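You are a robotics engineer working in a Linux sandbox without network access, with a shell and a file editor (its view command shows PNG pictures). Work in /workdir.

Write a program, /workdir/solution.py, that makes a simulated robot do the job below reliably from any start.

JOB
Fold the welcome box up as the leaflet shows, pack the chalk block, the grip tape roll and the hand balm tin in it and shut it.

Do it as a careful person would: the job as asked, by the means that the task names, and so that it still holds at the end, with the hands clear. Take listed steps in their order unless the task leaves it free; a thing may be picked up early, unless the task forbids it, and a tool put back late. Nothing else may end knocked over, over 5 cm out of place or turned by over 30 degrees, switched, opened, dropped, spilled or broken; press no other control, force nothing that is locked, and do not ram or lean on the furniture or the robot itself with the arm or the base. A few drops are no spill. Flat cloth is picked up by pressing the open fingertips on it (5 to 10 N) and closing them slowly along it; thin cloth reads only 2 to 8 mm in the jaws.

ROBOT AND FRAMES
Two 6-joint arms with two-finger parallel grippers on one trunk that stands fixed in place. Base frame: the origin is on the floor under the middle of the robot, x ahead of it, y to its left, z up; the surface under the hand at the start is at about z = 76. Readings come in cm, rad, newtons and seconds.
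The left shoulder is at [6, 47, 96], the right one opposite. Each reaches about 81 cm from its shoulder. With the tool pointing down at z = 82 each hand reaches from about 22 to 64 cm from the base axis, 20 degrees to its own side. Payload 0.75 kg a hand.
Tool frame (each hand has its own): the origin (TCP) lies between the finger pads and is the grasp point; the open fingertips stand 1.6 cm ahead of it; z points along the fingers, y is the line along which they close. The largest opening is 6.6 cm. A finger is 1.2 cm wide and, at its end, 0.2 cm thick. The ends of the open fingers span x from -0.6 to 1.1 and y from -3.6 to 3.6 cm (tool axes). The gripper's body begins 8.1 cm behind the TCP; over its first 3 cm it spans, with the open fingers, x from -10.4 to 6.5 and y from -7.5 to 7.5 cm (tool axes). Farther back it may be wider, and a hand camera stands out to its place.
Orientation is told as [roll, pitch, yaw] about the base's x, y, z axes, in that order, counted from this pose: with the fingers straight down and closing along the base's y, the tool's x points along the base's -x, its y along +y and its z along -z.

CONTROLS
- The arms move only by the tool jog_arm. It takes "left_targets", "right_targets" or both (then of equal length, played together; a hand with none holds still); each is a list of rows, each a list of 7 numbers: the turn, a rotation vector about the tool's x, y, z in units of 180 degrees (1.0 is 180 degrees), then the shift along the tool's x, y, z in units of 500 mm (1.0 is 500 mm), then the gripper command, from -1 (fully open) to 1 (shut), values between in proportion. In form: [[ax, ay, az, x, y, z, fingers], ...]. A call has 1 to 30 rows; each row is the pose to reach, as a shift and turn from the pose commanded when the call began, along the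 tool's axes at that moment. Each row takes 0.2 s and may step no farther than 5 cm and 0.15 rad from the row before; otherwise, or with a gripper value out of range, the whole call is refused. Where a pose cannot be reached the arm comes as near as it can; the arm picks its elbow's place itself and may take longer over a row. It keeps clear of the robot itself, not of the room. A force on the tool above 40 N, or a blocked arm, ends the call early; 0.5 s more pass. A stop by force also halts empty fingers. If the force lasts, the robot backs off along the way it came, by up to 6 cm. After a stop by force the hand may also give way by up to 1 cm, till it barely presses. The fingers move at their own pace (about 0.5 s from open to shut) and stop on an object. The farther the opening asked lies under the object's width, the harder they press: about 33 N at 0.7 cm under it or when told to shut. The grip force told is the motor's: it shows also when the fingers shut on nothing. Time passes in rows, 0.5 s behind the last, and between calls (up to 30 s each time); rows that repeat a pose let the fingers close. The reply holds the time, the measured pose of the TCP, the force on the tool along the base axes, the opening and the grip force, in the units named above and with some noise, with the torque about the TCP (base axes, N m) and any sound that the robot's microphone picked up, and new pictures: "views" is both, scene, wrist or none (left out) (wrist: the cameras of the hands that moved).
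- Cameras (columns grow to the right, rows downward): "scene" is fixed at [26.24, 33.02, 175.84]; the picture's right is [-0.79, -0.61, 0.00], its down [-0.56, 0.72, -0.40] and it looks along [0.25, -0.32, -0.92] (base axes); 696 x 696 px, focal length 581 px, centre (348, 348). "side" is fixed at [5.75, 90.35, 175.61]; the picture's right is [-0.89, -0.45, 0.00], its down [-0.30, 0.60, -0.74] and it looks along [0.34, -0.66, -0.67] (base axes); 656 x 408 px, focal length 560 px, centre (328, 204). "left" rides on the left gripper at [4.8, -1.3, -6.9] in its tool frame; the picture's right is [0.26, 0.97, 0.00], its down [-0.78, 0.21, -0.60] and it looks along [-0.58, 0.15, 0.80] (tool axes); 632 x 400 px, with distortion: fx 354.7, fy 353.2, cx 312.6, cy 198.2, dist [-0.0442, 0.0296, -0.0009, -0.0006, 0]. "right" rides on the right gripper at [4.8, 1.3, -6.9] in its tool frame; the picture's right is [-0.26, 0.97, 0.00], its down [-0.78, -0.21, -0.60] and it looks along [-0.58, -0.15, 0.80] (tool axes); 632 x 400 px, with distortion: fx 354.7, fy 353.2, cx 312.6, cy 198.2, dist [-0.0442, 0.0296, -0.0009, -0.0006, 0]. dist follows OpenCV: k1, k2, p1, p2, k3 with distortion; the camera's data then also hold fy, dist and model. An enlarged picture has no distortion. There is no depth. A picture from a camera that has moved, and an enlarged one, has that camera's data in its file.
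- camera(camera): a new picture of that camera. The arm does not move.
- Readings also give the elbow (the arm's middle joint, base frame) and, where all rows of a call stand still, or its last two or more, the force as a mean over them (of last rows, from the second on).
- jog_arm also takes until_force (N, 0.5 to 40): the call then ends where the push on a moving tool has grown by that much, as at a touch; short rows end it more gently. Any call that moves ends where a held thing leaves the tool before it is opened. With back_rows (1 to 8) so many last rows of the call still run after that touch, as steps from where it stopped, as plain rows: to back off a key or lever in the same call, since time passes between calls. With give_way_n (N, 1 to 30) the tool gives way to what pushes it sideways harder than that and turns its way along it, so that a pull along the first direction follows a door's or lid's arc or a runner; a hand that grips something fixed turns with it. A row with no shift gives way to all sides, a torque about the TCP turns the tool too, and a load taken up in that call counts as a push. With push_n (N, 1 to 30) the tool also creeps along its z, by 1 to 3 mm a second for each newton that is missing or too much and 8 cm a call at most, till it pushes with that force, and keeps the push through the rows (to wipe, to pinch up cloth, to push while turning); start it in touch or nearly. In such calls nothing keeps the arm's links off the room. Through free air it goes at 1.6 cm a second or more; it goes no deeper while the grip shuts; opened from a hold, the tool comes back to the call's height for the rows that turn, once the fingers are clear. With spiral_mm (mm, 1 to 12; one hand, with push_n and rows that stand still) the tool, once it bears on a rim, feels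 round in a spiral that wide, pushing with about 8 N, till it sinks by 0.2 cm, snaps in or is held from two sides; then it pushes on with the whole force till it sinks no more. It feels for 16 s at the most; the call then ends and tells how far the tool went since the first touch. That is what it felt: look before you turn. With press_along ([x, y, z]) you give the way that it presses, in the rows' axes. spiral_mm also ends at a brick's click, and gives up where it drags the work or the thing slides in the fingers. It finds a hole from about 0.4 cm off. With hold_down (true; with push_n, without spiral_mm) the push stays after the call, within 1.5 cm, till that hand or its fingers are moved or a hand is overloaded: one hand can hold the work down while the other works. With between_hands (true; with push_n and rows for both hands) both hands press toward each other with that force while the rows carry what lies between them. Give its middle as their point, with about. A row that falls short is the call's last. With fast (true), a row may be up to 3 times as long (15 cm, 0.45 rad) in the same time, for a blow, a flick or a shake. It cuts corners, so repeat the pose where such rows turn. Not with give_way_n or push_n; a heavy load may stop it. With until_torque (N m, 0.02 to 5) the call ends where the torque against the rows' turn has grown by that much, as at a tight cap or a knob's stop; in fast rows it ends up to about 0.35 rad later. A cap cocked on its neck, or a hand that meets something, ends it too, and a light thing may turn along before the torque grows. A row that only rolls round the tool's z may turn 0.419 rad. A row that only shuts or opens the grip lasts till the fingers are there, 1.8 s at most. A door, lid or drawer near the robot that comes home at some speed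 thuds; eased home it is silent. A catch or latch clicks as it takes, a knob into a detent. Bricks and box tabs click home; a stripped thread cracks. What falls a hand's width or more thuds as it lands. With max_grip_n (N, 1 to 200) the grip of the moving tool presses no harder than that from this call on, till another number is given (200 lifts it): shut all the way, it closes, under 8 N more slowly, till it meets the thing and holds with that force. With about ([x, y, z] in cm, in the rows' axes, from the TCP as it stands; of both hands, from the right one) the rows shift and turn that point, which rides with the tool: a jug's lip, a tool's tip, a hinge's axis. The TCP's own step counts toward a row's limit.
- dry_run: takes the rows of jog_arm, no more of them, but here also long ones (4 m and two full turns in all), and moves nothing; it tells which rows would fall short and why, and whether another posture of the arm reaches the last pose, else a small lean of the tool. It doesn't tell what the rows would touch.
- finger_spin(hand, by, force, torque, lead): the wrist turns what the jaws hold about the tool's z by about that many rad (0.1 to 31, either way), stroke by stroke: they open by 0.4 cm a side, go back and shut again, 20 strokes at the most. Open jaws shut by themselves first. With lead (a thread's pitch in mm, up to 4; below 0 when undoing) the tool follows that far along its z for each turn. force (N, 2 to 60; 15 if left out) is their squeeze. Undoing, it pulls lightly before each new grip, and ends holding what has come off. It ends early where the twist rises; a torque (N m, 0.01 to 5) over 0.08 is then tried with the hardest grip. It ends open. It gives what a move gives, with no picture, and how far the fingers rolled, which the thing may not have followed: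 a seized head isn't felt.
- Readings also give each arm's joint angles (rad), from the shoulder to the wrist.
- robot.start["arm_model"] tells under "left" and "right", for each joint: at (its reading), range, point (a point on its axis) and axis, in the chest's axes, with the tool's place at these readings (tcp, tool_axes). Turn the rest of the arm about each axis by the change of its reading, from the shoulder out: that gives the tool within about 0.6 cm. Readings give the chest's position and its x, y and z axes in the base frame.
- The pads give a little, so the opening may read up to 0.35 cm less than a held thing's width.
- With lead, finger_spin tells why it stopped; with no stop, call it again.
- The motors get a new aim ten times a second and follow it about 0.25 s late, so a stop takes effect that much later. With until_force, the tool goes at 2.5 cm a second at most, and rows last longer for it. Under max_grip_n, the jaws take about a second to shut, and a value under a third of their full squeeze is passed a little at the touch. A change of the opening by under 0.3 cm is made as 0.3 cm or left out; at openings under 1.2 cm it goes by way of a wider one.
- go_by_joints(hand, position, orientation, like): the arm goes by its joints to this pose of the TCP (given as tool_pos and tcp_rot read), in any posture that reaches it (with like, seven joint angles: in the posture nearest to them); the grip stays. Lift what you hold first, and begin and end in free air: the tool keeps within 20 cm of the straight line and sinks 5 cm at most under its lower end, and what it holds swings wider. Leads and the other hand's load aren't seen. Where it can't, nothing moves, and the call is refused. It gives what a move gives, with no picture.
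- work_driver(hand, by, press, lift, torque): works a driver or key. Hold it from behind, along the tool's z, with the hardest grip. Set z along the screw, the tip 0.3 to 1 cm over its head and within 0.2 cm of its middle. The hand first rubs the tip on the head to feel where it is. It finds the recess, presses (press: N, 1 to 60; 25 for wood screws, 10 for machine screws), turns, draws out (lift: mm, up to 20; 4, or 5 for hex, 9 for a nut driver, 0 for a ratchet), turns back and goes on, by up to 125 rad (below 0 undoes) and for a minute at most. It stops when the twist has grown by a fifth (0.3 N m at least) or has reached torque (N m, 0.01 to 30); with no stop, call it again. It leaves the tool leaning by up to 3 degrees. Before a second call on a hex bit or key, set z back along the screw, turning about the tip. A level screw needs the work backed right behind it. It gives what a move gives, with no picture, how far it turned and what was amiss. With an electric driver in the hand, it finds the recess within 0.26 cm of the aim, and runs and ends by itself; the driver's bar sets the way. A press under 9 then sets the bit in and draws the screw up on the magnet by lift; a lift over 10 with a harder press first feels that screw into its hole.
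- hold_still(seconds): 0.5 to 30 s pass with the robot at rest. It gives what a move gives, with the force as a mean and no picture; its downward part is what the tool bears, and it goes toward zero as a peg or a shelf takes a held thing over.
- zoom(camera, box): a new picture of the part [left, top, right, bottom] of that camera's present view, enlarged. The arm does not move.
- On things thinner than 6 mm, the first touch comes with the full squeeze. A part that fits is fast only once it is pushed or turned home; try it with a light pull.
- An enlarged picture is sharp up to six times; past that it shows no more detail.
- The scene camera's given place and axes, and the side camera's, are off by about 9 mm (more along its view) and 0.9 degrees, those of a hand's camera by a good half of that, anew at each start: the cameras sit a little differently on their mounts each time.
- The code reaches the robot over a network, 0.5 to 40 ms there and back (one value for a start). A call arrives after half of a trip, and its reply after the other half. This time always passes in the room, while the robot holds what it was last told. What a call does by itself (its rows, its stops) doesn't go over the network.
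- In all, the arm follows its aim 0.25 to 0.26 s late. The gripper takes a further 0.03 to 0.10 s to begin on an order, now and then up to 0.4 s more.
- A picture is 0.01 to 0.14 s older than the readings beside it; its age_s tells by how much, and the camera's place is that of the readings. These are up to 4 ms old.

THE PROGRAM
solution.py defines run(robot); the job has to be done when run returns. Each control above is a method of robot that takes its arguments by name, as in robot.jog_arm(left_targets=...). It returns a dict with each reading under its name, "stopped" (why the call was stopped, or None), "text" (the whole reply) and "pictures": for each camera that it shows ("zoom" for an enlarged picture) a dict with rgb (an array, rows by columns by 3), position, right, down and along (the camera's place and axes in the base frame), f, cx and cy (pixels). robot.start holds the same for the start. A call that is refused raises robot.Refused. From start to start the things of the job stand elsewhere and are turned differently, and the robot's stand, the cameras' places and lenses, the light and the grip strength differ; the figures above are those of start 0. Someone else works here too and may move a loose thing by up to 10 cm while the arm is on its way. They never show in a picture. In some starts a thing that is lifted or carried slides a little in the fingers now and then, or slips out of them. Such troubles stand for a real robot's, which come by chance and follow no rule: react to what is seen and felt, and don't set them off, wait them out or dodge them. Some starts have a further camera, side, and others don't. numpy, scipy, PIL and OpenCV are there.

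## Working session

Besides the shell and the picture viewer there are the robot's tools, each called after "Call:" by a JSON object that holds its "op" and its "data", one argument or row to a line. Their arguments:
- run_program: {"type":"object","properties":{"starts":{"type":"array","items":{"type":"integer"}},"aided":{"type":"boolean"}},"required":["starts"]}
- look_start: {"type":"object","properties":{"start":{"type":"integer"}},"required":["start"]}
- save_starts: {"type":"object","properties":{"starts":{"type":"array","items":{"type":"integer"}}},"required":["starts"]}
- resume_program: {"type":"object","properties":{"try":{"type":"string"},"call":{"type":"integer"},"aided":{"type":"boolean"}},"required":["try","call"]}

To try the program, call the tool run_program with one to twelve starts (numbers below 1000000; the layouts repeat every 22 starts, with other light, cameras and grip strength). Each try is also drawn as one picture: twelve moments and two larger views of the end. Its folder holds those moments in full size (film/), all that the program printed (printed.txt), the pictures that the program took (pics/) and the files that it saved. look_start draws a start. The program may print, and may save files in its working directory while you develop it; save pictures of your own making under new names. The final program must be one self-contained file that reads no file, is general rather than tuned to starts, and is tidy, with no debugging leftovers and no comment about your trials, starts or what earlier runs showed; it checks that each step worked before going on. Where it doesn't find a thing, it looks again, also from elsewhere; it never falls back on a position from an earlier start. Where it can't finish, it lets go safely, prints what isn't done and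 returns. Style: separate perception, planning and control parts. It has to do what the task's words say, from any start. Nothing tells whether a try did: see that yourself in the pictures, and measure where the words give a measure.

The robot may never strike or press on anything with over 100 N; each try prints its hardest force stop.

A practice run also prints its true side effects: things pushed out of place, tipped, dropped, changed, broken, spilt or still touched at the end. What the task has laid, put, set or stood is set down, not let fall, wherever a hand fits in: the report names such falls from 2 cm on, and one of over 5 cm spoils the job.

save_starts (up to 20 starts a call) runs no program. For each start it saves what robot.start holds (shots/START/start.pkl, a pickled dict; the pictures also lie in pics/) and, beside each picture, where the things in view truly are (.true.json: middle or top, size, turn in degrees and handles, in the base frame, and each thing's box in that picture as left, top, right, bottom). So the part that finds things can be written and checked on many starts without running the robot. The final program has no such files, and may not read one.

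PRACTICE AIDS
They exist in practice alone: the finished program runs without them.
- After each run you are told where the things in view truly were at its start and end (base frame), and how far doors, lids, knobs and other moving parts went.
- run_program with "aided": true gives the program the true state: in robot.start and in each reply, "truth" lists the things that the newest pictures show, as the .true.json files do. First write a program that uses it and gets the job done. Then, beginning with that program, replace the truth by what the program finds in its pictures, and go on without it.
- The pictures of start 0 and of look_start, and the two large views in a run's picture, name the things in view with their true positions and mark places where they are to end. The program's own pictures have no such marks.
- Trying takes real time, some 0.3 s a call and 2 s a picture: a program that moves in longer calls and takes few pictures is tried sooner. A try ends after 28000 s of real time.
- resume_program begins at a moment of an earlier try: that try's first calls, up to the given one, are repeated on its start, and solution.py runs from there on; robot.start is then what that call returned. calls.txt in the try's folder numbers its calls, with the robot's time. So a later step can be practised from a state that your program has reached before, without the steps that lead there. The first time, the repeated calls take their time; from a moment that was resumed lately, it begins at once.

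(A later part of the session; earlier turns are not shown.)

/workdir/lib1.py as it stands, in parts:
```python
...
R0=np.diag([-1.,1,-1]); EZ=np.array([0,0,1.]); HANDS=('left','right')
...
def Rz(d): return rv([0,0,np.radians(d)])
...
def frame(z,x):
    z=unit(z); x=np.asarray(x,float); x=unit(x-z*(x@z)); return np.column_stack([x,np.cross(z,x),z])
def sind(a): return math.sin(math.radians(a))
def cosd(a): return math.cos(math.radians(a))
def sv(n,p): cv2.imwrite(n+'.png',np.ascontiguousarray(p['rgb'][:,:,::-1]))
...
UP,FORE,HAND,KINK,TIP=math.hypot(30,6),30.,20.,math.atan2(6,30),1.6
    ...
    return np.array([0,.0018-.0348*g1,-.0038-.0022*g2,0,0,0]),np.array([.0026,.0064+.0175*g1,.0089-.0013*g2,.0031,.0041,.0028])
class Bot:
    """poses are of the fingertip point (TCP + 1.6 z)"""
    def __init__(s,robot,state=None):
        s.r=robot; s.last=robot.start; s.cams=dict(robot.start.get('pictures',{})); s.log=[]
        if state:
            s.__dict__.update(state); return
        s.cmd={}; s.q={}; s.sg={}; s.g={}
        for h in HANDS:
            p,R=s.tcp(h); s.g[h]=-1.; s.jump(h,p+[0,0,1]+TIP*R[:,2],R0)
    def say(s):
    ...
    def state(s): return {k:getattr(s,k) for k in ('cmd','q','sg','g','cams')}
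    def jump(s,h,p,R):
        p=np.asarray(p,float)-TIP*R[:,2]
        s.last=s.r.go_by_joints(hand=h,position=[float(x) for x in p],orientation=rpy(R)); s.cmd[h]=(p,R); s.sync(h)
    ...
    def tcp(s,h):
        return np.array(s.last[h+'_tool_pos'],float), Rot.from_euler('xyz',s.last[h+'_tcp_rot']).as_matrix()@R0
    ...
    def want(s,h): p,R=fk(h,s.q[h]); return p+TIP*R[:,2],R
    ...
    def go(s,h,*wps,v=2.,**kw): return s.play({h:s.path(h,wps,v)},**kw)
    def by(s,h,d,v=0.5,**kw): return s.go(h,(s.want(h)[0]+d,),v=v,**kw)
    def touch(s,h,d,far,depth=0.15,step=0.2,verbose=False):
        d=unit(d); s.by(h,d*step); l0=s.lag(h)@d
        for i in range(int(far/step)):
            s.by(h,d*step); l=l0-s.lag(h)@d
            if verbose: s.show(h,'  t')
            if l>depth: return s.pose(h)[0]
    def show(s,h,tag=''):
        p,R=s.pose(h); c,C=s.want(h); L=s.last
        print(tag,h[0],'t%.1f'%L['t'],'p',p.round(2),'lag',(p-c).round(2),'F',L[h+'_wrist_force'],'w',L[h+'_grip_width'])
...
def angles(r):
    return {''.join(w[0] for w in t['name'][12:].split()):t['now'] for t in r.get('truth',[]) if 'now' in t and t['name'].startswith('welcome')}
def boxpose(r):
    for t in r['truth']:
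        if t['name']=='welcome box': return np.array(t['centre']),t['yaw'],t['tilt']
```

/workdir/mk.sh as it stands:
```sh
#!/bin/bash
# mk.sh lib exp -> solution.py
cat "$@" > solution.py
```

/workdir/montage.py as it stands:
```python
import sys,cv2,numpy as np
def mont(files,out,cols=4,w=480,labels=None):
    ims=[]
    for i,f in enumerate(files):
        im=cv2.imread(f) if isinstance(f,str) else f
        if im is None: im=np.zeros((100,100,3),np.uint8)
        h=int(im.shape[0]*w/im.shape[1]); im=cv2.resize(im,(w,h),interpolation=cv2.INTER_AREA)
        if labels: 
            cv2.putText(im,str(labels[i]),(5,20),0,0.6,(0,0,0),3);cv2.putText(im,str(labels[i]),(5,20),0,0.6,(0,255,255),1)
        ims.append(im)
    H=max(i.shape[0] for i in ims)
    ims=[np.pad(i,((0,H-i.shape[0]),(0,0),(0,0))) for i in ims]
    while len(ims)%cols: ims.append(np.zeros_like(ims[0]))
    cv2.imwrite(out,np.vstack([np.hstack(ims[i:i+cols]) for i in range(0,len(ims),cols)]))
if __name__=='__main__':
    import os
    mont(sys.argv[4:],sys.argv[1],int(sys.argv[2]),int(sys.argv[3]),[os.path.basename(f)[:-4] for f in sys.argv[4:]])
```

```bash
cd /workdir && python3 montage.py v/m.png 3 600 runs/016_start0/k0[1-8].png && cat runs/016_start0/printed.txt | head -60
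```

```text
 l t11.6 p [37.06 20.68 76.46] lag [-0.05 -0.08  0.26] F [-0.7, 2.5, 11.0] w 6.55
 l t18.0 p [37.1  20.88 76.61] lag [-0.01  0.12  0.21] F [-0.1, 0.3, 15.1] w 6.59
{1: np.float64(76.23350859479363), -1: np.float64(76.04168106277127)} 1.6652890877714843
 l t21.8 p [37.21 20.71 76.25] lag [ 0.1  -0.05  0.46] F [1.9, -0.5, 16.3] w 6.59
1 down {} (array([43.5, 12. , 76.1]), -54.0, 0)
 l t29.0 p [36.92 21.13 76.19] lag [-0.19  0.38  0.4 ] F [-6.1, 6.3, 20.7] w 5.54
4.5
2 shut {} (array([43.5, 12. , 76.1]), -54.0, 0)
 l t30.8 p [37.43 20.49 76.59] lag [ 0.3  -0.24  0.32] F [-6.7, 7.1, 4.9] w 4.0
3 roll 10 {} (array([43.5, 12. , 76.2]), -54.0, 0)
 l t32.5 p [37.35 20.55 76.84] lag [ 0.16 -0.09  0.1 ] F [-8.4, 8.6, 2.3] w 1.37
4 roll 20 {} (array([42.9, 12.5, 76.1]), -55.0, 0)
 l t34.1 p [37.39 20.43 77.11] lag [ 0.05 -0.08 -0.07] F [-11.1, 10.9, 2.2] w 0.0
5 roll 30 {} (array([42.9, 12.5, 76.1]), -55.0, 0)
 l t35.7 p [37.61 20.24 77.55] lag [ 0.12 -0.06 -0.04] F [-13.1, 12.6, 3.8] w 0.0
6 roll 40 {} (array([42.9, 12.5, 76.1]), -55.0, 0)
 l t37.4 p [37.74 19.98 77.91] lag [ 0.05 -0.04 -0.03] F [-15.5, 15.5, 4.3] w 0.0
7 roll 50 {} (array([42.9, 12.5, 76.1]), -55.0, 0)
8 open {'ls': 0.6} (array([44.1, 11.3, 76.2]), -54.0, 0)
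```

View /workdir/v/m.png

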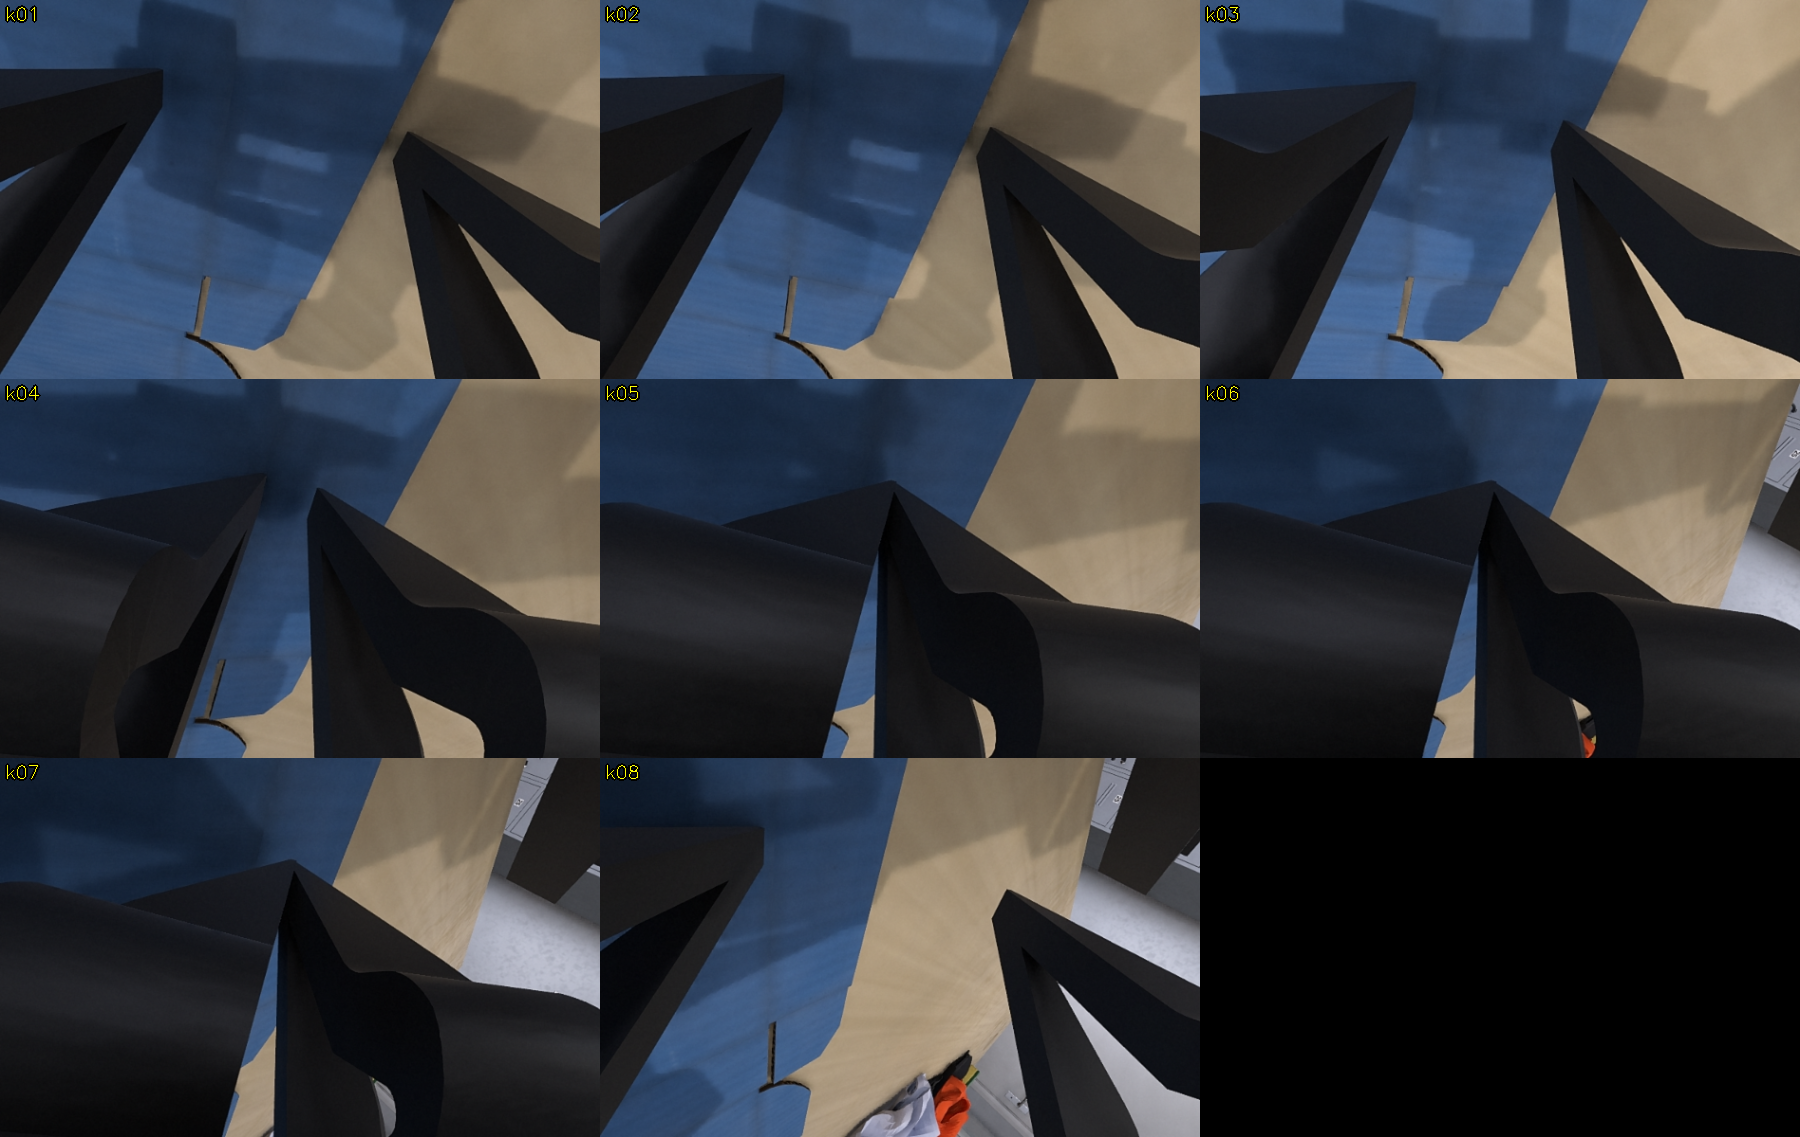

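View /workdir/start0/pics/000_scene.png

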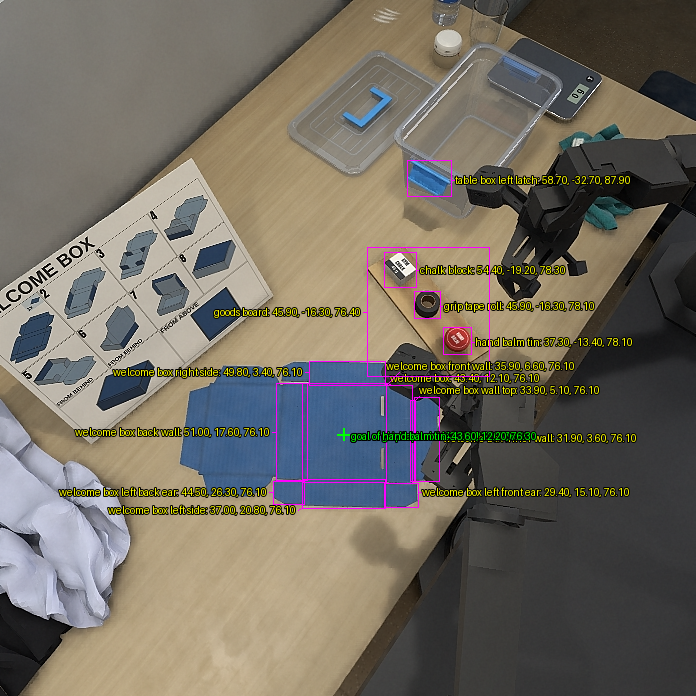

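```bash
cd /workdir && cat > e.py <<'EOF'
def G(w): return float(np.clip(1-2*w/6.6,-1,1))
def run(robot):
    b=Bot(robot); c,yaw,_=boxpose(robot.start); c[2]=76; B=Rz(yaw); W=lambda x,y,z:c+B@[x,y,z]
    k=[0]; h='left'
    def look(tag):
        nonlocal c,B
        k[0]+=1; r=robot.camera(camera='left'); sv('k%02d'%k[0],r['pictures']['left']); bp=boxpose(r); print(k[0],tag,{a:v for a,v in angles(r).items() if abs(v)>0.5},bp,'gf',b.last['left_gripper_force'])
        if bp: c=np.r_[bp[0][:2],76]; B=Rz(bp[1])
        return r
    RL=lambda t:B@frame([sind(t),0,-cosd(t)],[0,-1,0]); ax=lambda t:B@[cosd(t),0,sind(t)]
    b.go(h,(W(-10.1,0,10),RL(0),-1))
    z={}
    for t,s in ((-4,1),(10,-1)):
        b.go(h,(W(-10.3,0,1.4),RL(t)))
        p=b.touch(h,-EZ,2.5,0.12); z[s]=(p+s*3.3*ax(t))[2]; b.show(h); b.by(h,EZ*0.6)
    t0=np.degrees((z[1]-z[-1])/6.6); print(z,t0)
    A=W(-10.1+3.3,0,0); A[2]=z[1]
    b.go(h,(A-3.3*ax(t0)+EZ*0.3,RL(t0))); b.by(h,-EZ*0.7,v=0.2); b.show(h); look('down')
    b.go(h,(None,None,G(5.6)),*[(None,)]*3); b.show(h); look('shut')
    w=b.last['left_grip_width']; A=b.want(h)[0]+w/2*ax(t0); L=4.35; d=w-L
    def at(th):
        e=np.array([d+L*cosd(th),L*sind(th)]); ww=np.linalg.norm(e); rho=np.degrees(np.arctan2(e[1],e[0]))
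        return (A-ww/2*ax(t0-rho),RL(t0-rho),G(ww-0.45-th*0.008))
    for a in (10,20,30,40,50):
        b.go(h,*[at(x) for x in np.arange(a-8,a+1,2)]); b.show(h); r=look('roll %d'%a)
    b.go(h,(None,None,-1),(None,),(None,)); b.by(h,EZ*1); r=look('open')
    robot.hold_still(seconds=3); look('later')
    pickle.dump((b.state(),c,B,z),open('st.pkl','wb'))
EOF
./mk.sh lib1.py e.py
```

```text
(no output)
```

Call:
{"op": "run_program", "data": {
  "starts": [0],
  "aided": true
}}

```text
start 0: the program ran to its end; ended at 39 s after 39 calls; force stops 0; side effects: none; picture: runs/017_start0/film.png
truly, at the start (base frame, cm): welcome box middle [43.4, 12.1, 76.1], turned -54.0 degrees; chalk block middle [54.4, -19.2, 78.3], turned 165.0 degrees; welcome box inside top [43.6, 12.2, 76.3], turned -54.0 degrees; grip tape roll middle [45.9, -16.3, 78.1], turned 161.0 degrees; hand balm tin middle [37.3, -13.4, 78.1], turned 161.0 degrees; welcome box left front ear middle [29.4, 15.1, 76.1], turned to -0.0 degrees (shut 90.0, open 0.0); welcome box inner wall middle [31.9, 3.6, 76.1], turned to 0.0 degrees (shut 90.0, open 0.0); welcome box wall top middle [33.9, 5.1, 76.1], turned to 0.0 degrees (shut 90.0, open 0.0); goods board middle [45.9, -16.3, 76.4], turned 161.0 degrees; welcome box front wall middle [35.9, 6.6, 76.1], turned to -0.0 degrees (shut 90.0, open 0.0); welcome box right front ear middle [42.1, -2.3, 76.1], turned to -0.0 degrees (shut 90.0, open 0.0); welcome box left side middle [37.0, 20.8, 76.1], turned to 0.0 degrees (shut 90.0, open 0.0); table box left latch middle [58.7, -32.7, 87.9], turned to 148.0 degrees (shut 0.0, open 150.0); welcome box right side middle [49.8, 3.4, 76.1], turned to -0.0 degrees (shut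 90.0, open 0.0); welcome box left back ear middle [44.5, 26.3, 76.1], turned to 0.0 degrees (shut 90.0, open 0.0); welcome box back wall middle [51.0, 17.6, 76.1], turned to -0.0 degrees (shut 90.0, open 0.0)
truly, at the end (base frame, cm): welcome box middle [44.2, 11.2, 76.1], turned -54.0 degrees; chalk block middle [54.4, -19.2, 78.3], turned 165.0 degrees; welcome box inside top [44.3, 11.3, 76.3], turned -54.0 degrees; grip tape roll middle [45.9, -16.3, 78.1], turned 161.0 degrees; hand balm tin middle [37.3, -13.4, 78.1], turned 161.0 degrees; welcome box left side middle [37.8, 19.9, 76.2], turned to 1.3 degrees (shut 90.0, open 0.0); welcome box left front ear middle [30.1, 14.2, 76.2], turned to 0.0 degrees (shut 90.0, open 0.0); welcome box left back ear middle [45.3, 25.3, 76.2], turned to 0.0 degrees (shut 90.0, open 0.0); welcome box front wall middle [36.7, 5.6, 76.2], turned to 0.1 degrees (shut 90.0, open 0.0); welcome box back wall middle [51.7, 16.7, 76.1], turned to 0.0 degrees (shut 90.0, open 0.0); welcome box wall top middle [34.7, 4.2, 76.2], turned to -0.0 degrees (shut 90.0, open 0.0); welcome box inner wall middle [32.7, 2.7, 76.2], turned to -0.0 degrees (shut 90.0, open 0.0); welcome box left lid wing middle [53.2, 29.9, 76.2], turned to 0.1 degrees (shut 90.0, open 0.0); welcome box right side middle [50.6, 2.4, 76.2], turned to 0.0 degrees (shut 90.0, open 0.0); welcome box lid middle [58.8, 21.9, 76.1], turned to -0.0 degrees (shut 90.0, open 0.0); welcome box right front ear middle [42.9, -3.2, 76.2], turned to 0.0 degrees (shut 90.0, open 0.0)
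truly, parts that move: welcome box left front ear turns from 90 (shut) to 0 (open) degrees: -0 at the start, -0 to -0 on the way, 0 at the end; welcome box inner wall turns from 90 (shut) to 0 (open) degrees: 0 at the start, 0 to 0 on the way, -0 at the end; welcome box wall top turns from 90 (shut) to 0 (open) degrees: 0 at the start, 0 to 0 on the way, -0 at the end; welcome box front wall turns from 90 (shut) to 0 (open) degrees: -0 at the start, -0 to 0.1 on the way, 0.1 at the end; welcome box right front ear turns from 90 (shut) to 0 (open) degrees: -0 at the start, -0 to -0 on the way, 0 at the end; welcome box left side turns from 90 (shut) to 0 (open) degrees: 0 at the start, 0 to 1.3 on the way, 1.3 at the end; table box left latch turns from 0 (shut) to 150 (open) degrees: 148 at the start, 148 to 148 on the way, 148 at the end; welcome box right side turns from 90 (shut) to 0 (open) degrees: -0 at the start, -0 to -0 on the way, 0 at the end
 l t12.3 p [37.29 20.35 76.45] lag [-0.05 -0.08  0.45] F [-2.6, 2.8, 13.2] w 6.52
 l t18.8 p [37.2  20.55 76.62] lag [-0.14  0.11  0.22] F [-3.1, 3.4, 11.1] w 6.59
{1: np.float64(76.22352136517524), -1: np.float64(76.05084455690624)} 1.4990382323641789
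 l t22.4 p [37.51 20.26 76.25] lag [ 0.05 -0.01  0.51] F [-1.6, 2.0, 14.4] w 6.59
1 down {} (array([43.5, 12. , 76.2]), -54.0, 0) gf 0.1
 l t24.0 p [37.32 20.59 76.15] lag [-0.14  0.32  0.41] F [-3.9, 6.8, 21.9] w 5.76
2 shut {} (array([43.5, 12. , 76.2]), -54.0, 0) gf 5.1
 l t25.8 p [37.71 20.12 76.54] lag [ 0.24 -0.13  0.42] F [-10.2, 8.7, 8.7] w 5.22
3 roll 10 {'ls': 1.3} (array([44. , 11.5, 76.1]), -53.0, 0) gf 0.0
 l t27.5 p [37.75 20.03 76.99] lag [ 0.25 -0.13  0.51] F [-11.2, 9.3, 9.6] w 5.18
4 roll 20 {'ls': 1.3} (array([44.1, 11.5, 76.1]), -53.0, 0) gf 0.1
 l t29.1 p [37.84 19.87 77.42] lag [ 0.26 -0.16  0.59] F [-10.1, 8.3, 8.3] w 4.86
5 roll 30 {'ls': 1.3} (array([44. , 11.5, 76.1]), -54.0, 0) gf 0.1
 l t30.7 p [38.02 19.74 77.82] lag [ 0.28 -0.15  0.67] F [-9.0, 10.0, 10.0] w 4.82
6 roll 40 {'ls': 1.3} (array([44. , 11.5, 76.1]), -54.0, 0) gf 0.1
 l t32.3 p [38.19 19.49 78.13] lag [ 0.29 -0.19  0.7 ] F [-10.6, 10.8, 9.9] w 4.46
7 roll 50 {'ls': 1.3} (array([43.9, 11.6, 76.1]), -54.0, 0) gf 0.0
8 open {'ls': 1.3} (array([44.2, 11.2, 76.1]), -54.0, 0) gf 0.1
9 later {'ls': 1.3} (array([44.2, 11.2, 76.1]), -54.0, 0) gf 0.1
```

```bash
cd /workdir && for r in 012 013 014 015; do echo == $r; grep -v '^ *t ' runs/${r}_start0/printed.txt | cut -c1-170 | tail -22; done; python3 -c "import mujoco" 2>&1 | tail -1
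```

```text
== 012
 r t13.7 p [46.61  8.24 76.57] lag [0.27 0.19 0.87] F [-12.4, -15.1, 9.8] w 0.0
 l t15.8 p [35.17 23.48 76.94] lag [ 0.12 -0.11  0.14] F [-5.8, 3.9, 5.9] w 0.0
 l t19.2 p [35.43 23.44 76.59] lag [ 0.17 -0.03  0.08] F [0.8, 1.0, -9.4] w 0.0
edge {} (array([43.8, 12.3, 76.1]), -53.0, 0)
 l t28.7 p [36.54 21.76 76.57] lag [-0.07  0.14 -0.24] F [0.3, 3.6, -6.4] w 0.0
up {} (array([43.9, 12.2, 76.1]), -53.0, 0)
 l t29.6 p [36.82 21.42 77.22] lag [ 0.12 -0.07  0.11] F [1.1, 2.6, -7.6] w 0.0
up {} (array([43.9, 12.2, 76.1]), -53.0, 0)
 l t30.4 p [36.91 21.19 77.53] lag [ 0.08 -0.12  0.12] F [0.6, 1.9, -6.9] w 0.0
up {} (array([43.9, 12.2, 76.1]), -53.0, 0)
 l t31.2 p [37.09 21.02 77.8 ] lag [ 0.1  -0.06  0.09] F [1.1, 1.8, -7.7] w 0.0
up {} (array([43.9, 12.2, 76.1]), -53.0, 0)
== 013
 l t29.6 p [37.99 20.29 77.48] lag [-0.37  0.54 -0.72] F [-5.0, 6.3, -10.7] w 6.59
5 up {'ls': 6.0} (array([44. , 12.1, 76.2]), -53.0, 0)
6 above {} (array([44. , 12.1, 76.1]), -53.0, 0)
table at 76.43411600097473
 l t36.1 p [37.4  20.9  78.45] lag [ 0.14 -0.2   0.22] F [-0.4, 2.4, -5.6] w 6.59
7 edge {} (array([44. , 12.1, 76.1]), -53.0, 0)
 l t44.0 p [38.52 19.68 78.3 ] lag [-0.04  0.3  -0.33] F [1.7, 4.4, -7.0] w 6.59
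8 up {'ls': 1.7} (array([44. , 12.1, 76.1]), -53.0, 0)
 l t45.4 p [38.49 19.66 78.41] lag [-0.21  0.48 -0.61] F [-1.4, 6.9, -8.0] w 6.59
9 up {'ls': 4.2} (array([44. , 12.1, 76.1]), -53.0, 0)
 l t46.9 p [38.64 19.43 78.64] lag [-0.27  0.53 -0.79] F [-2.3, 6.7, -6.6] w 6.59
10 up {'ls': 6.9} (array([44.3, 11.9, 76.2]), -53.0, 0)
11 above {} (array([44.3, 11.9, 76.1]), -53.0, 0)
table at 76.05706010838698
 l t54.4 p [37.7  20.68 76.5 ] lag [-0.02  0.03  0.08] F [5.2, -4.0, -6.4] w 6.59
12 edge {} (array([44.3, 11.9, 76.1]), -53.0, 0)
 l t60.0 p [38.33 19.96 76.56] lag [-0.31  0.55 -0.25] F [-7.9, 8.3, -6.2] w 6.59
13 up {'ls': 1.9} (array([44.3, 11.9, 76.1]), -53.0, 0)
 l t61.4 p [38.42 19.86 76.82] lag [-0.38  0.65 -0.4 ] F [-8.4, 10.7, -8.0] w 6.59
14 up {'ls': 5.3} (array([44.4, 11.8, 76.2]), -53.0, 0)
 l t62.8 p [38.56 19.65 77.15] lag [-0.45  0.72 -0.47] F [-10.0, 11.3, -7.2] w 6.59
15 up {'ls': 8.2} (array([44.6, 11.6, 76.2]), -53.0, 0)
== 014
 r t13.9 p [47.34  7.69 76.55] lag [0.71 0.84 2.65] F [2.7, 3.3, 16.0] w 0.0
1 above {} (array([43.8, 12.5, 76.1]), -54.0, 0)
table at 76.1135546615589
2 edge {} (array([43.9, 12.6, 76.1]), -54.0, 0)
off [ 0.24 -0.02  0.06]
 l t28.5 p [38.14 20.55 77.98] lag [-0.16  0.28 -0.48] F [1.3, 1.4, -9.6] w 6.59
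3 arc 12 {'ls': 6.2} (array([43.9, 12.5, 76.1]), -54.0, 0)
 l t29.9 p [38.53 19.88 79.33] lag [ 0.07 -0.08  0.06] F [-0.3, -0.8, -7.5] w 6.59
4 arc 24 {} (array([43.9, 12.5, 76.1]), -54.0, 0)
 l t31.3 p [38.74 19.6  80.1 ] lag [ 0.03 -0.02  0.08] F [-0.2, 0.7, -8.1] w 6.59
5 arc 36 {} (array([43.9, 12.5, 76.1]), -54.0, 0)
 l t32.8 p [39.11 19.05 80.75] lag [ 0.06 -0.1   0.1 ] F [-1.2, -0.4, -8.0] w 6.59
6 arc 48 {} (array([43.9, 12.5, 76.1]), -54.0, 0)
7 released {} (array([43.9, 12.5, 76.1]), -54.0, 0)
== 015
 r t13.9 p [47.34  7.68 76.55] lag [0.71 0.83 2.65] F [2.7, 3.3, 16.0] w 0.0
1 above {} (array([43.8, 12.5, 76.1]), -54.0, 0)
table at 76.1489193015051
2 edge {} (array([43.9, 12.6, 76.1]), -54.0, 0)
off [ 0.25 -0.04  0.05]
 l t29.0 p [38.19 20.49 77.62] lag [-0.27  0.42 -0.48] F [-3.9, 7.8, -6.9] w 6.59
3 lift {'ls': 1.6} (array([44. , 12.5, 76.1]), -54.0, 0)
 l t30.6 p [38.3  20.22 77.82] lag [-0.42  0.51 -0.78] F [-5.1, 5.4, -8.0] w 6.59
4 lift {'ls': 5.3} (array([44.2, 12.2, 76.1]), -53.0, 0)
 l t32.2 p [38.94 19.27 79.11] lag [-0.06 -0.08  0.01] F [-0.4, 0.7, -7.3] w 6.59
5 lift {} (array([44.3, 12.1, 76.1]), -53.0, 0)
 l t33.8 p [39.33 18.86 79.71] lag [ 0.07 -0.12  0.11] F [-0.2, 0.3, -8.1] w 6.59
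6 lift {} (array([44.3, 12.1, 76.1]), -53.0, 0)
 l t35.4 p [39.58 18.51 80.11] lag [ 0.05 -0.11  0.01] F [0.0, 0.8, -9.9] w 6.59
7 lift {} (array([44.3, 12.1, 76.1]), -53.0, 0)
 l t37.0 p [39.85 18.14 80.68] lag [ 0.05 -0.13  0.08] F [-0.2, 0.0, -9.1] w 6.59
8 lift {} (array([44.3, 12.1, 76.1]), -53.0, 0)
9 released {} (array([44.3, 12.1, 76.1]), -53.0, 0)
10 later {} (array([44.3, 12.1, 76.1]), -53.0, 0)
```

```bash
cd /workdir && cat > e.py <<'EOF'
def G(w): return float(np.clip(1-2*w/6.6,-1,1))
def run(robot):
    b=Bot(robot); c,yaw,_=boxpose(robot.start); c[2]=76; B=Rz(yaw); W=lambda x,y,z:c+B@[x,y,z]
    k=[0]; h='left'
    def look(tag):
        nonlocal c,B
        k[0]+=1; r=robot.camera(camera='left'); sv('k%02d'%k[0],r['pictures']['left']); bp=boxpose(r); print('   ',k[0],tag,{a:v for a,v in angles(r).items() if abs(v)>0.5},bp[0],'gf',b.last['left_gripper_force'])
        return r
    RL=lambda t:B@frame([sind(t),0,-cosd(t)],[0,-1,0]); ax=lambda t:B@[cosd(t),0,sind(t)]
    b.go(h,(W(-10.6,0,10),RL(4),-1))
    t=4; b.go(h,(W(-10.6,0,1.0),RL(t)))
    p=b.touch(h,-EZ,2.5,0.1,step=0.1); b.show(h)
    b.by(h,B@[1.3,0,0],v=0.3); b.show(h); look('pushed')
    w=6.6; Bt=b.want(h)[0]-3.3*ax(t)
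    A=Bt+6.6*ax(1.5)-EZ*0.35
    b.go(h,(A-3.3*ax(1),RL(1)),v=0.2); b.show(h); look('level')
    t=1
    for i in range(5):
        w-=0.31; t-=0.7
        b.go(h,(b.want(h)[0],RL(t),G(w)),(None,),(None,)); b.show(h); look('close %.1f'%t)
        if b.last['left_gripper_force']>4 and i>0: break
    w=b.last['left_grip_width']; A=b.want(h)[0]+w/2*ax(t); L=4.35; d=w-L; t0=t
    def at(th):
        e=np.array([d+L*cosd(th),L*sind(th)]); ww=np.linalg.norm(e); rho=np.degrees(np.arctan2(e[1],e[0]))
        return (A-ww/2*ax(t0-rho),RL(t0-rho),G(ww-0.45-th*0.008))
    for a in (10,20,30,40,50):
        b.go(h,*[at(x) for x in np.arange(a-8,a+1,2)]); b.show(h); r=look('roll %d'%a)
    b.by(h,EZ*0.6); b.go(h,(None,None,-1),(None,),(None,)); b.by(h,EZ*3); r=look('open')
    robot.hold_still(seconds=3); look('later')
    pickle.dump((b.state(),c,B),open('st.pkl','wb'))
EOF
./mk.sh lib1.py e.py
```

```text
(no output)
```

Call:
{"op": "run_program", "data": {
  "starts": [0],
  "aided": true
}}

```text
start 0: the program ran to its end; ended at 36 s after 38 calls; force stops 0; side effects: none; picture: runs/018_start0/film.png
truly, at the start (base frame, cm): welcome box middle [43.4, 12.1, 76.1], turned -54.0 degrees; chalk block middle [54.4, -19.2, 78.3], turned 165.0 degrees; welcome box inside top [43.6, 12.2, 76.3], turned -54.0 degrees; grip tape roll middle [45.9, -16.3, 78.1], turned 161.0 degrees; hand balm tin middle [37.3, -13.4, 78.1], turned 161.0 degrees; welcome box left front ear middle [29.4, 15.1, 76.1], turned to -0.0 degrees (shut 90.0, open 0.0); welcome box inner wall middle [31.9, 3.6, 76.1], turned to 0.0 degrees (shut 90.0, open 0.0); welcome box wall top middle [33.9, 5.1, 76.1], turned to 0.0 degrees (shut 90.0, open 0.0); goods board middle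 [45.9, -16.3, 76.4], turned 161.0 degrees; welcome box front wall middle [35.9, 6.6, 76.1], turned to -0.0 degrees (shut 90.0, open 0.0); welcome box right front ear middle [42.1, -2.3, 76.1], turned to -0.0 degrees (shut 90.0, open 0.0); welcome box left side middle [37.0, 20.8, 76.1], turned to 0.0 degrees (shut 90.0, open 0.0); table box left latch middle [58.7, -32.7, 87.9], turned to 148.0 degrees (shut 0.0, open 150.0); welcome box right side middle [49.8, 3.4, 76.1], turned to -0.0 degrees (shut 90.0, open 0.0); welcome box left back ear middle [44.5, 26.3, 76.1], turned to 0.0 degrees (shut 90.0, open 0.0); welcome box back wall middle [51.0, 17.6, 76.1], turned to -0.0 degrees (shut 90.0, open 0.0)
truly, at the end (base frame, cm): welcome box middle [44.7, 10.6, 76.2], turned -53.0 degrees; chalk block middle [54.4, -19.2, 78.3], turned 165.0 degrees; welcome box inside top [44.8, 10.7, 76.3], turned -53.0 degrees; grip tape roll middle [45.9, -16.3, 78.1], turned 161.0 degrees; hand balm tin middle [37.3, -13.4, 78.1], turned 161.0 degrees; welcome box left side middle [38.2, 19.2, 76.2], turned to 0.3 degrees (shut 90.0, open 0.0); welcome box left front ear middle [30.6, 13.4, 76.2], turned to 0.0 degrees (shut 90.0, open 0.0); welcome box left back ear middle [45.6, 24.8, 76.2], turned to 0.2 degrees (shut 90.0, open 0.0); welcome box front wall middle [37.3, 5.0, 76.2], turned to 0.3 degrees (shut 90.0, open 0.0); welcome box back wall middle [52.1, 16.2, 76.2], turned to -0.0 degrees (shut 90.0, open 0.0); welcome box wall top middle [35.3, 3.5, 76.2], turned to 0.0 degrees (shut 90.0, open 0.0); welcome box inner wall middle [33.3, 2.0, 76.2], turned to 0.0 degrees (shut 90.0, open 0.0); welcome box left lid wing middle [53.5, 29.5, 76.2], turned to 0.0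 degrees (shut 90.0, open 0.0); welcome box right side middle [51.2, 2.0, 76.2], turned to 0.2 degrees (shut 90.0, open 0.0); welcome box lid middle [59.2, 21.5, 76.2], turned to 0.0 degrees (shut 90.0, open 0.0); welcome box right front ear middle [43.6, -3.8, 76.2], turned to 0.4 degrees (shut 90.0, open 0.0)
truly, parts that move: welcome box left front ear turns from 90 (shut) to 0 (open) degrees: -0 at the start, -0 to -0 on the way, 0 at the end; welcome box inner wall turns from 90 (shut) to 0 (open) degrees: 0 at the start, 0 to 0 on the way, 0 at the end; welcome box wall top turns from 90 (shut) to 0 (open) degrees: 0 at the start, 0 to 0 on the way, 0 at the end; welcome box front wall turns from 90 (shut) to 0 (open) degrees: -0 at the start, -0 to 0.3 on the way, 0.3 at the end; welcome box right front ear turns from 90 (shut) to 0 (open) degrees: -0 at the start, -0 to 0.4 on the way, 0.4 at the end; welcome box left side turns from 90 (shut) to 0 (open) degrees: 0 at the start, 0 to 10.4 on the way, 0.3 at the end; table box left latch turns from 0 (shut) to 150 (open) degrees: 148 at the start, 148 to 148 on the way, 148 at the end; welcome box right side turns from 90 (shut) to 0 (open) degrees: -0 at the start, -0 to 0.2 on the way, 0.2 at the end
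 l t12.7 p [37.18 20.73 76.34] lag [0.01 0.05 0.14] F [0.7, 0.7, 12.0] w 6.59
 l t14.4 p [37.93 19.85 76.3 ] lag [-0.    0.23  0.1 ] F [-7.9, 8.8, 4.6] w 6.59
    1 pushed {} [43.9 11.7 76.1] gf 0.1
 l t15.7 p [38.   19.79 76.21] lag [0.06 0.17 0.48] F [-11.8, 13.2, 12.3] w 6.59
    2 level {} [43.9 11.6 76.2] gf 0.2
 l t16.9 p [37.96 19.83 76.16] lag [0.02 0.21 0.43] F [-11.2, 13.0, 11.5] w 6.37
    3 close 0.3 {} [44.  11.6 76.1] gf 2.7
 l t18.1 p [38.15 19.56 76.15] lag [ 0.22 -0.06  0.42] F [-9.6, 10.2, 8.4] w 6.05
    4 close -0.4 {} [44.3 11.2 76.1] gf 1.7
 l t19.3 p [38.17 19.52 76.2 ] lag [ 0.23 -0.1   0.47] F [-9.3, 10.4, 8.3] w 5.8
    5 close -1.1 {'ls': 1.1} [44.4 11.1 76.1] gf 4.6
 l t20.9 p [38.26 19.47 76.67] lag [ 0.3  -0.12  0.56] F [-9.3, 8.4, 7.4] w 5.44
    6 roll 10 {'ls': 10.4} [44.5 10.9 76.1] gf 5.0
 l t22.5 p [38.39 19.33 77.12] lag [ 0.36 -0.17  0.64] F [-8.9, 9.7, 9.1] w 5.08
    7 roll 20 {} [44.4 10.9 76.1] gf 0.0
 l t24.1 p [38.48 19.18 77.57] lag [ 0.36 -0.18  0.76] F [-10.0, 9.9, 10.1] w 5.08
    8 roll 30 {} [44.4 10.9 76.1] gf 0.0
 l t25.9 p [38.63 18.97 77.92] lag [ 0.38 -0.22  0.79] F [-9.3, 10.1, 10.1] w 4.72
    9 roll 40 {} [44.4 11.  76.1] gf 0.0
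 l t27.6 p [38.79 18.72 78.3 ] lag [ 0.38 -0.24  0.91] F [-10.6, 12.0, 12.5] w 4.64
    10 roll 50 {} [44.4 11.  76.1] gf 0.1
    11 open {} [44.7 10.6 76.2] gf 0.0
    12 later {} [44.7 10.6 76.2] gf 0.0
```

```bash
cd /workdir && python3 - <<'EOF'
s=open('e.py').read()
s=s.replace("-EZ*0.35","-EZ*0.85").replace("range(5)","range(3)").replace("t-=0.7","t-=0.5").replace("['left_gripper_force']>4","['left_gripper_force']>9")
s=s.replace("for a in (10,20,30,40,50):\n        b.go(h,*[at(x) for x in np.arange(a-8,a+1,2)])","for a in (5,10,15,20,25,30,40,50):\n        b.go(h,*[at(x) for x in (np.arange(a-4,a+1,2) if a<=30 else np.arange(a-8,a+1,2))])")
s=s.replace("G(ww-0.45-th*0.008)","G(ww-0.6-th*0.008)").replace("b.by(h,EZ*0.6)","b.by(h,EZ*1.2)")
open('e.py','w').write(s)
EOF
./mk.sh lib1.py e.py
```

```text
(no output)
```

Call:
{"op": "run_program", "data": {
  "starts": [0],
  "aided": true
}}

```text
start 0: the program ran to its end; ended at 40 s after 45 calls; force stops 0; side effects: none; picture: runs/019_start0/film.png
truly, at the start (base frame, cm): welcome box middle [43.4, 12.1, 76.1], turned -54.0 degrees; chalk block middle [54.4, -19.2, 78.3], turned 165.0 degrees; welcome box inside top [43.6, 12.2, 76.3], turned -54.0 degrees; grip tape roll middle [45.9, -16.3, 78.1], turned 161.0 degrees; hand balm tin middle [37.3, -13.4, 78.1], turned 161.0 degrees; welcome box left front ear middle [29.4, 15.1, 76.1], turned to -0.0 degrees (shut 90.0, open 0.0); welcome box inner wall middle [31.9, 3.6, 76.1], turned to 0.0 degrees (shut 90.0, open 0.0); welcome box wall top middle [33.9, 5.1, 76.1], turned to 0.0 degrees (shut 90.0, open 0.0); goods board middle [45.9, -16.3, 76.4], turned 161.0 degrees; welcome box front wall middle [35.9, 6.6,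 76.1], turned to -0.0 degrees (shut 90.0, open 0.0); welcome box right front ear middle [42.1, -2.3, 76.1], turned to -0.0 degrees (shut 90.0, open 0.0); welcome box left side middle [37.0, 20.8, 76.1], turned to 0.0 degrees (shut 90.0, open 0.0); table box left latch middle [58.7, -32.7, 87.9], turned to 148.0 degrees (shut 0.0, open 150.0); welcome box right side middle [49.8, 3.4, 76.1], turned to -0.0 degrees (shut 90.0, open 0.0); welcome box left back ear middle [44.5, 26.3, 76.1], turned to 0.0 degrees (shut 90.0, open 0.0); welcome box back wall middle [51.0, 17.6, 76.1], turned to -0.0 degrees (shut 90.0, open 0.0)
truly, at the end (base frame, cm): welcome box middle [45.1, 10.2, 76.1], turned -53.0 degrees; chalk block middle [54.4, -19.2, 78.3], turned 165.0 degrees; welcome box inside top [45.2, 10.3, 76.3], turned -53.0 degrees; grip tape roll middle [45.9, -16.3, 78.1], turned 161.0 degrees; hand balm tin middle [37.3, -13.4, 78.1], turned 161.0 degrees; welcome box left side middle [38.6, 18.7, 76.9], turned to 19.0 degrees (shut 90.0, open 0.0); welcome box left front ear middle [31.0, 12.9, 76.8], turned to 0.0 degrees (shut 90.0, open 0.0); welcome box left back ear middle [46.0, 24.3, 76.8], turned to 0.0 degrees (shut 90.0, open 0.0); welcome box front wall middle [37.6, 4.6, 76.2], turned to 0.3 degrees (shut 90.0, open 0.0); welcome box back wall middle [52.5, 15.8, 76.2], turned to 0.0 degrees (shut 90.0, open 0.0); welcome box wall top middle [35.6, 3.1, 76.2], turned to -0.0 degrees (shut 90.0, open 0.0); welcome box inner wall middle [33.7, 1.6, 76.2], turned to -0.0 degrees (shut 90.0, open 0.0); welcome box left lid wing middle [53.8, 29.1, 76.2], turned to 0.0 degrees (shut 90.0, open 0.0); welcome box right side middle [51.6, 1.6, 76.2],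 turned to 0.1 degrees (shut 90.0, open 0.0); welcome box lid middle [59.5, 21.1, 76.2], turned to -0.0 degrees (shut 90.0, open 0.0); welcome box right front ear middle [44.0, -4.2, 76.2], turned to 0.3 degrees (shut 90.0, open 0.0)
truly, parts that move: welcome box left front ear turns from 90 (shut) to 0 (open) degrees: -0 at the start, -0 to -0 on the way, 0 at the end; welcome box inner wall turns from 90 (shut) to 0 (open) degrees: 0 at the start, 0 to 0 on the way, -0 at the end; welcome box wall top turns from 90 (shut) to 0 (open) degrees: 0 at the start, 0 to 0 on the way, -0 at the end; welcome box front wall turns from 90 (shut) to 0 (open) degrees: -0 at the start, -0 to 0.5 on the way, 0.3 at the end; welcome box right front ear turns from 90 (shut) to 0 (open) degrees: -0 at the start, -0 to 0.4 on the way, 0.3 at the end; welcome box left side turns from 90 (shut) to 0 (open) degrees: 0 at the start, 0 to 45.4 on the way, 19 at the end; table box left latch turns from 0 (shut) to 150 (open) degrees: 148 at the start, 148 to 148 on the way, 148 at the end; welcome box right side turns from 90 (shut) to 0 (open) degrees: -0 at the start, -0 to 0.1 on the way, 0.1 at the end
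 l t13.4 p [37.12 20.77 76.33] lag [-0.05  0.09  0.23] F [-0.7, 0.1, 15.5] w 6.59
 l t15.2 p [37.83 19.98 76.3 ] lag [-0.11  0.36  0.2 ] F [-11.7, 13.0, 11.7] w 6.59
    1 pushed {} [43.8 11.8 76.2] gf 0.4
 l t16.8 p [37.89 19.92 76.17] lag [-0.05  0.3   1.04] F [-18.8, 18.6, 25.4] w 6.62
    2 level {} [43.8 11.7 76.2] gf 0.0
 l t18.0 p [37.87 19.95 76.15] lag [-0.07  0.33  1.02] F [-19.1, 19.5, 26.6] w 6.52
    3 close 0.5 {} [43.8 11.7 76.2] gf 7.6
 l t19.2 p [38.   19.86 76.15] lag [0.07 0.25 1.02] F [-18.1, 17.5, 23.6] w 6.12
    4 close 0.0 {} [44.  11.5 76.1] gf 6.2
 l t20.4 p [38.29 19.53 76.15] lag [ 0.36 -0.09  1.02] F [-13.3, 13.8, 20.4] w 5.87
    5 close -0.5 {} [44.4 11.1 76.1] gf 4.9
 l t21.6 p [38.44 19.38 76.35] lag [ 0.5  -0.23  1.03] F [-10.8, 12.5, 16.1] w 5.65
    6 roll 5 {'ls': 4.8} [44.6 10.9 76.1] gf 12.5
 l t22.9 p [38.43 19.37 76.61] lag [ 0.47 -0.22  1.1 ] F [-10.9, 11.8, 16.3] w 5.62
    7 roll 10 {'ls': 9.3} [44.6 10.8 76.1] gf 12.6
 l t24.1 p [38.5  19.33 76.85] lag [ 0.51 -0.23  1.15] F [-9.9, 11.0, 15.9] w 5.58
    8 roll 15 {'ls': 14.6} [44.6 10.8 76.1] gf 11.1
 l t25.3 p [38.55 19.29 77.1 ] lag [ 0.53 -0.21  1.22] F [-10.6, 12.2, 17.1] w 5.51
    9 roll 20 {'ls': 19.4} [44.6 10.8 76.1] gf 14.0
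 l t26.5 p [38.61 19.19 77.31] lag [ 0.55 -0.26  1.25] F [-11.2, 12.3, 17.2] w 5.44
    10 roll 25 {'ls': 24.6} [44.6 10.8 76.1] gf 12.1
 l t27.7 p [38.61 19.19 77.54] lag [ 0.49 -0.19  1.32] F [-12.1, 13.5, 17.9] w 5.26
    11 roll 30 {'ls': 29.0} [44.6 10.8 76.1] gf 10.1
 l t29.3 p [38.75 19.02 77.9 ] lag [ 0.51 -0.18  1.37] F [-11.9, 13.2, 18.6] w 4.9
    12 roll 40 {'ls': 37.3} [44.7 10.7 76.1] gf 6.4
 l t30.9 p [38.87 18.86 78.26] lag [ 0.47 -0.12  1.47] F [-11.9, 14.1, 18.0] w 4.72
    13 roll 50 {'ls': 45.4} [44.7 10.7 76.1] gf 7.1
    14 open {'ls': 19.0} [45.1 10.2 76.1] gf 0.1
    15 later {'ls': 19.0} [45.1 10.2 76.1] gf 0.1
```

```bash
cd /workdir
python3 - <<'EOF'
s=open('lib1.py').read()
s=s.replace("def __init__(s,robot,state=None):","def __init__(s,robot,state=None,keep=False):")
s=s.replace("p,R=s.tcp(h); s.g[h]=-1.; s.jump(h,p+[0,0,1]+TIP*R[:,2],R0)","p,R=s.tcp(h); s.g[h]=G(s.last[h+'_grip_width']); s.jump(h,p+[0,0,1]+TIP*R[:,2],R if keep else R0)")
s=s.replace("class Bot:","def G(w): return float(np.clip(1-2*w/6.6,-1,1))\nclass Bot:")
open('lib1.py','w').write(s)
EOF
cat > e.py <<'EOF'
def run(robot):
    b=Bot(robot,keep=True); c,yaw,_=boxpose(robot.start); c[2]=76; B=Rz(yaw); W=lambda x,y,z:c+B@[x,y,z]
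    k=[0]; h='left'
    def look(tag):
        nonlocal c,B
        k[0]+=1; r=robot.camera(camera='left'); sv('k%02d'%k[0],r['pictures']['left']); bp=boxpose(r); print('   ',k[0],tag,{a:v for a,v in angles(r).items() if abs(v)>0.9},bp,'gf',b.last['left_gripper_force'])
        c=np.r_[bp[0][:2],76]; B=Rz(bp[1])
        return r
    RL=lambda t:B@frame([sind(t),0,-cosd(t)],[0,-1,0]); ax=lambda t:B@[cosd(t),0,sind(t)]
    b.go(h,(W(-10.0,0,5),RL(0),-1),(W(-10.0,0,1),RL(-2)))
    A=W(-6.7,0,0.22-0.6); b.go(h,(A-3.3*ax(-2),RL(-2)),v=0.3); b.show(h); look('down')
    b.go(h,(None,None,G(5.5)),(None,),(None,)); b.show(h); look('close')
    w=b.last['left_grip_width']; L=4.35; d=w-L*cosd(19); h0=L*sind(19); print('d',d)
    A=b.want(h)[0]+w/2*ax(-2)
    def at(th):
        e=np.array([d+L*cosd(th),L*sind(th)]); ww=np.sqrt(e@e-h0*h0); rho=np.degrees(np.arctan2(e[1],e[0])-np.arctan2(h0,ww))
        return (A-ww/2*ax(-2-rho),RL(-2-rho),G(ww-0.6))
    for a in (30,40,50,60,70):
        b.go(h,*[at(x) for x in np.arange(a-8,a+1,4)]); b.show(h); r=look('roll %d'%a)
    b.by(h,EZ*1.5); b.go(h,(None,None,-1),(None,),(None,)); b.by(h,EZ*1); r=look('open')
    def hinge(t,s=0.9): return (W(-8.65,0,0.15)+s*(B@[-sind(t),0,cosd(t)]),RL(t))
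    a=angles(r)['ls']
    b.go(h,(W(-10,0,6),RL(0))); 
    for top,wait in ((90,0),(90,10),(105,0),(120,0),(135,0)):
        t=max(0,min(40,90-a)); b.go(h,hinge(t,5),hinge(t)); b.go(h,(None,None,1),(None,),(None,),(None,)); b.show(h)
        b.go(h,*[hinge(x) for x in np.linspace(t,90-top,10)],(None,)); b.show(h); look('top')
        if wait: robot.hold_still(seconds=wait)
        b.go(h,*[hinge(x) for x in np.linspace(90-top,90-top+15,4)]); b.go(h,(None,None,G(3)),(None,),(None,),hinge(90-top+15,6)); b.go(h,(None,None,-1)); r=look('free'); a=angles(r)['ls']
    sv('sc',robot.camera(camera='scene')['pictures']['scene'])
EOF
./mk.sh lib1.py e.py
```

```text
(no output)
```

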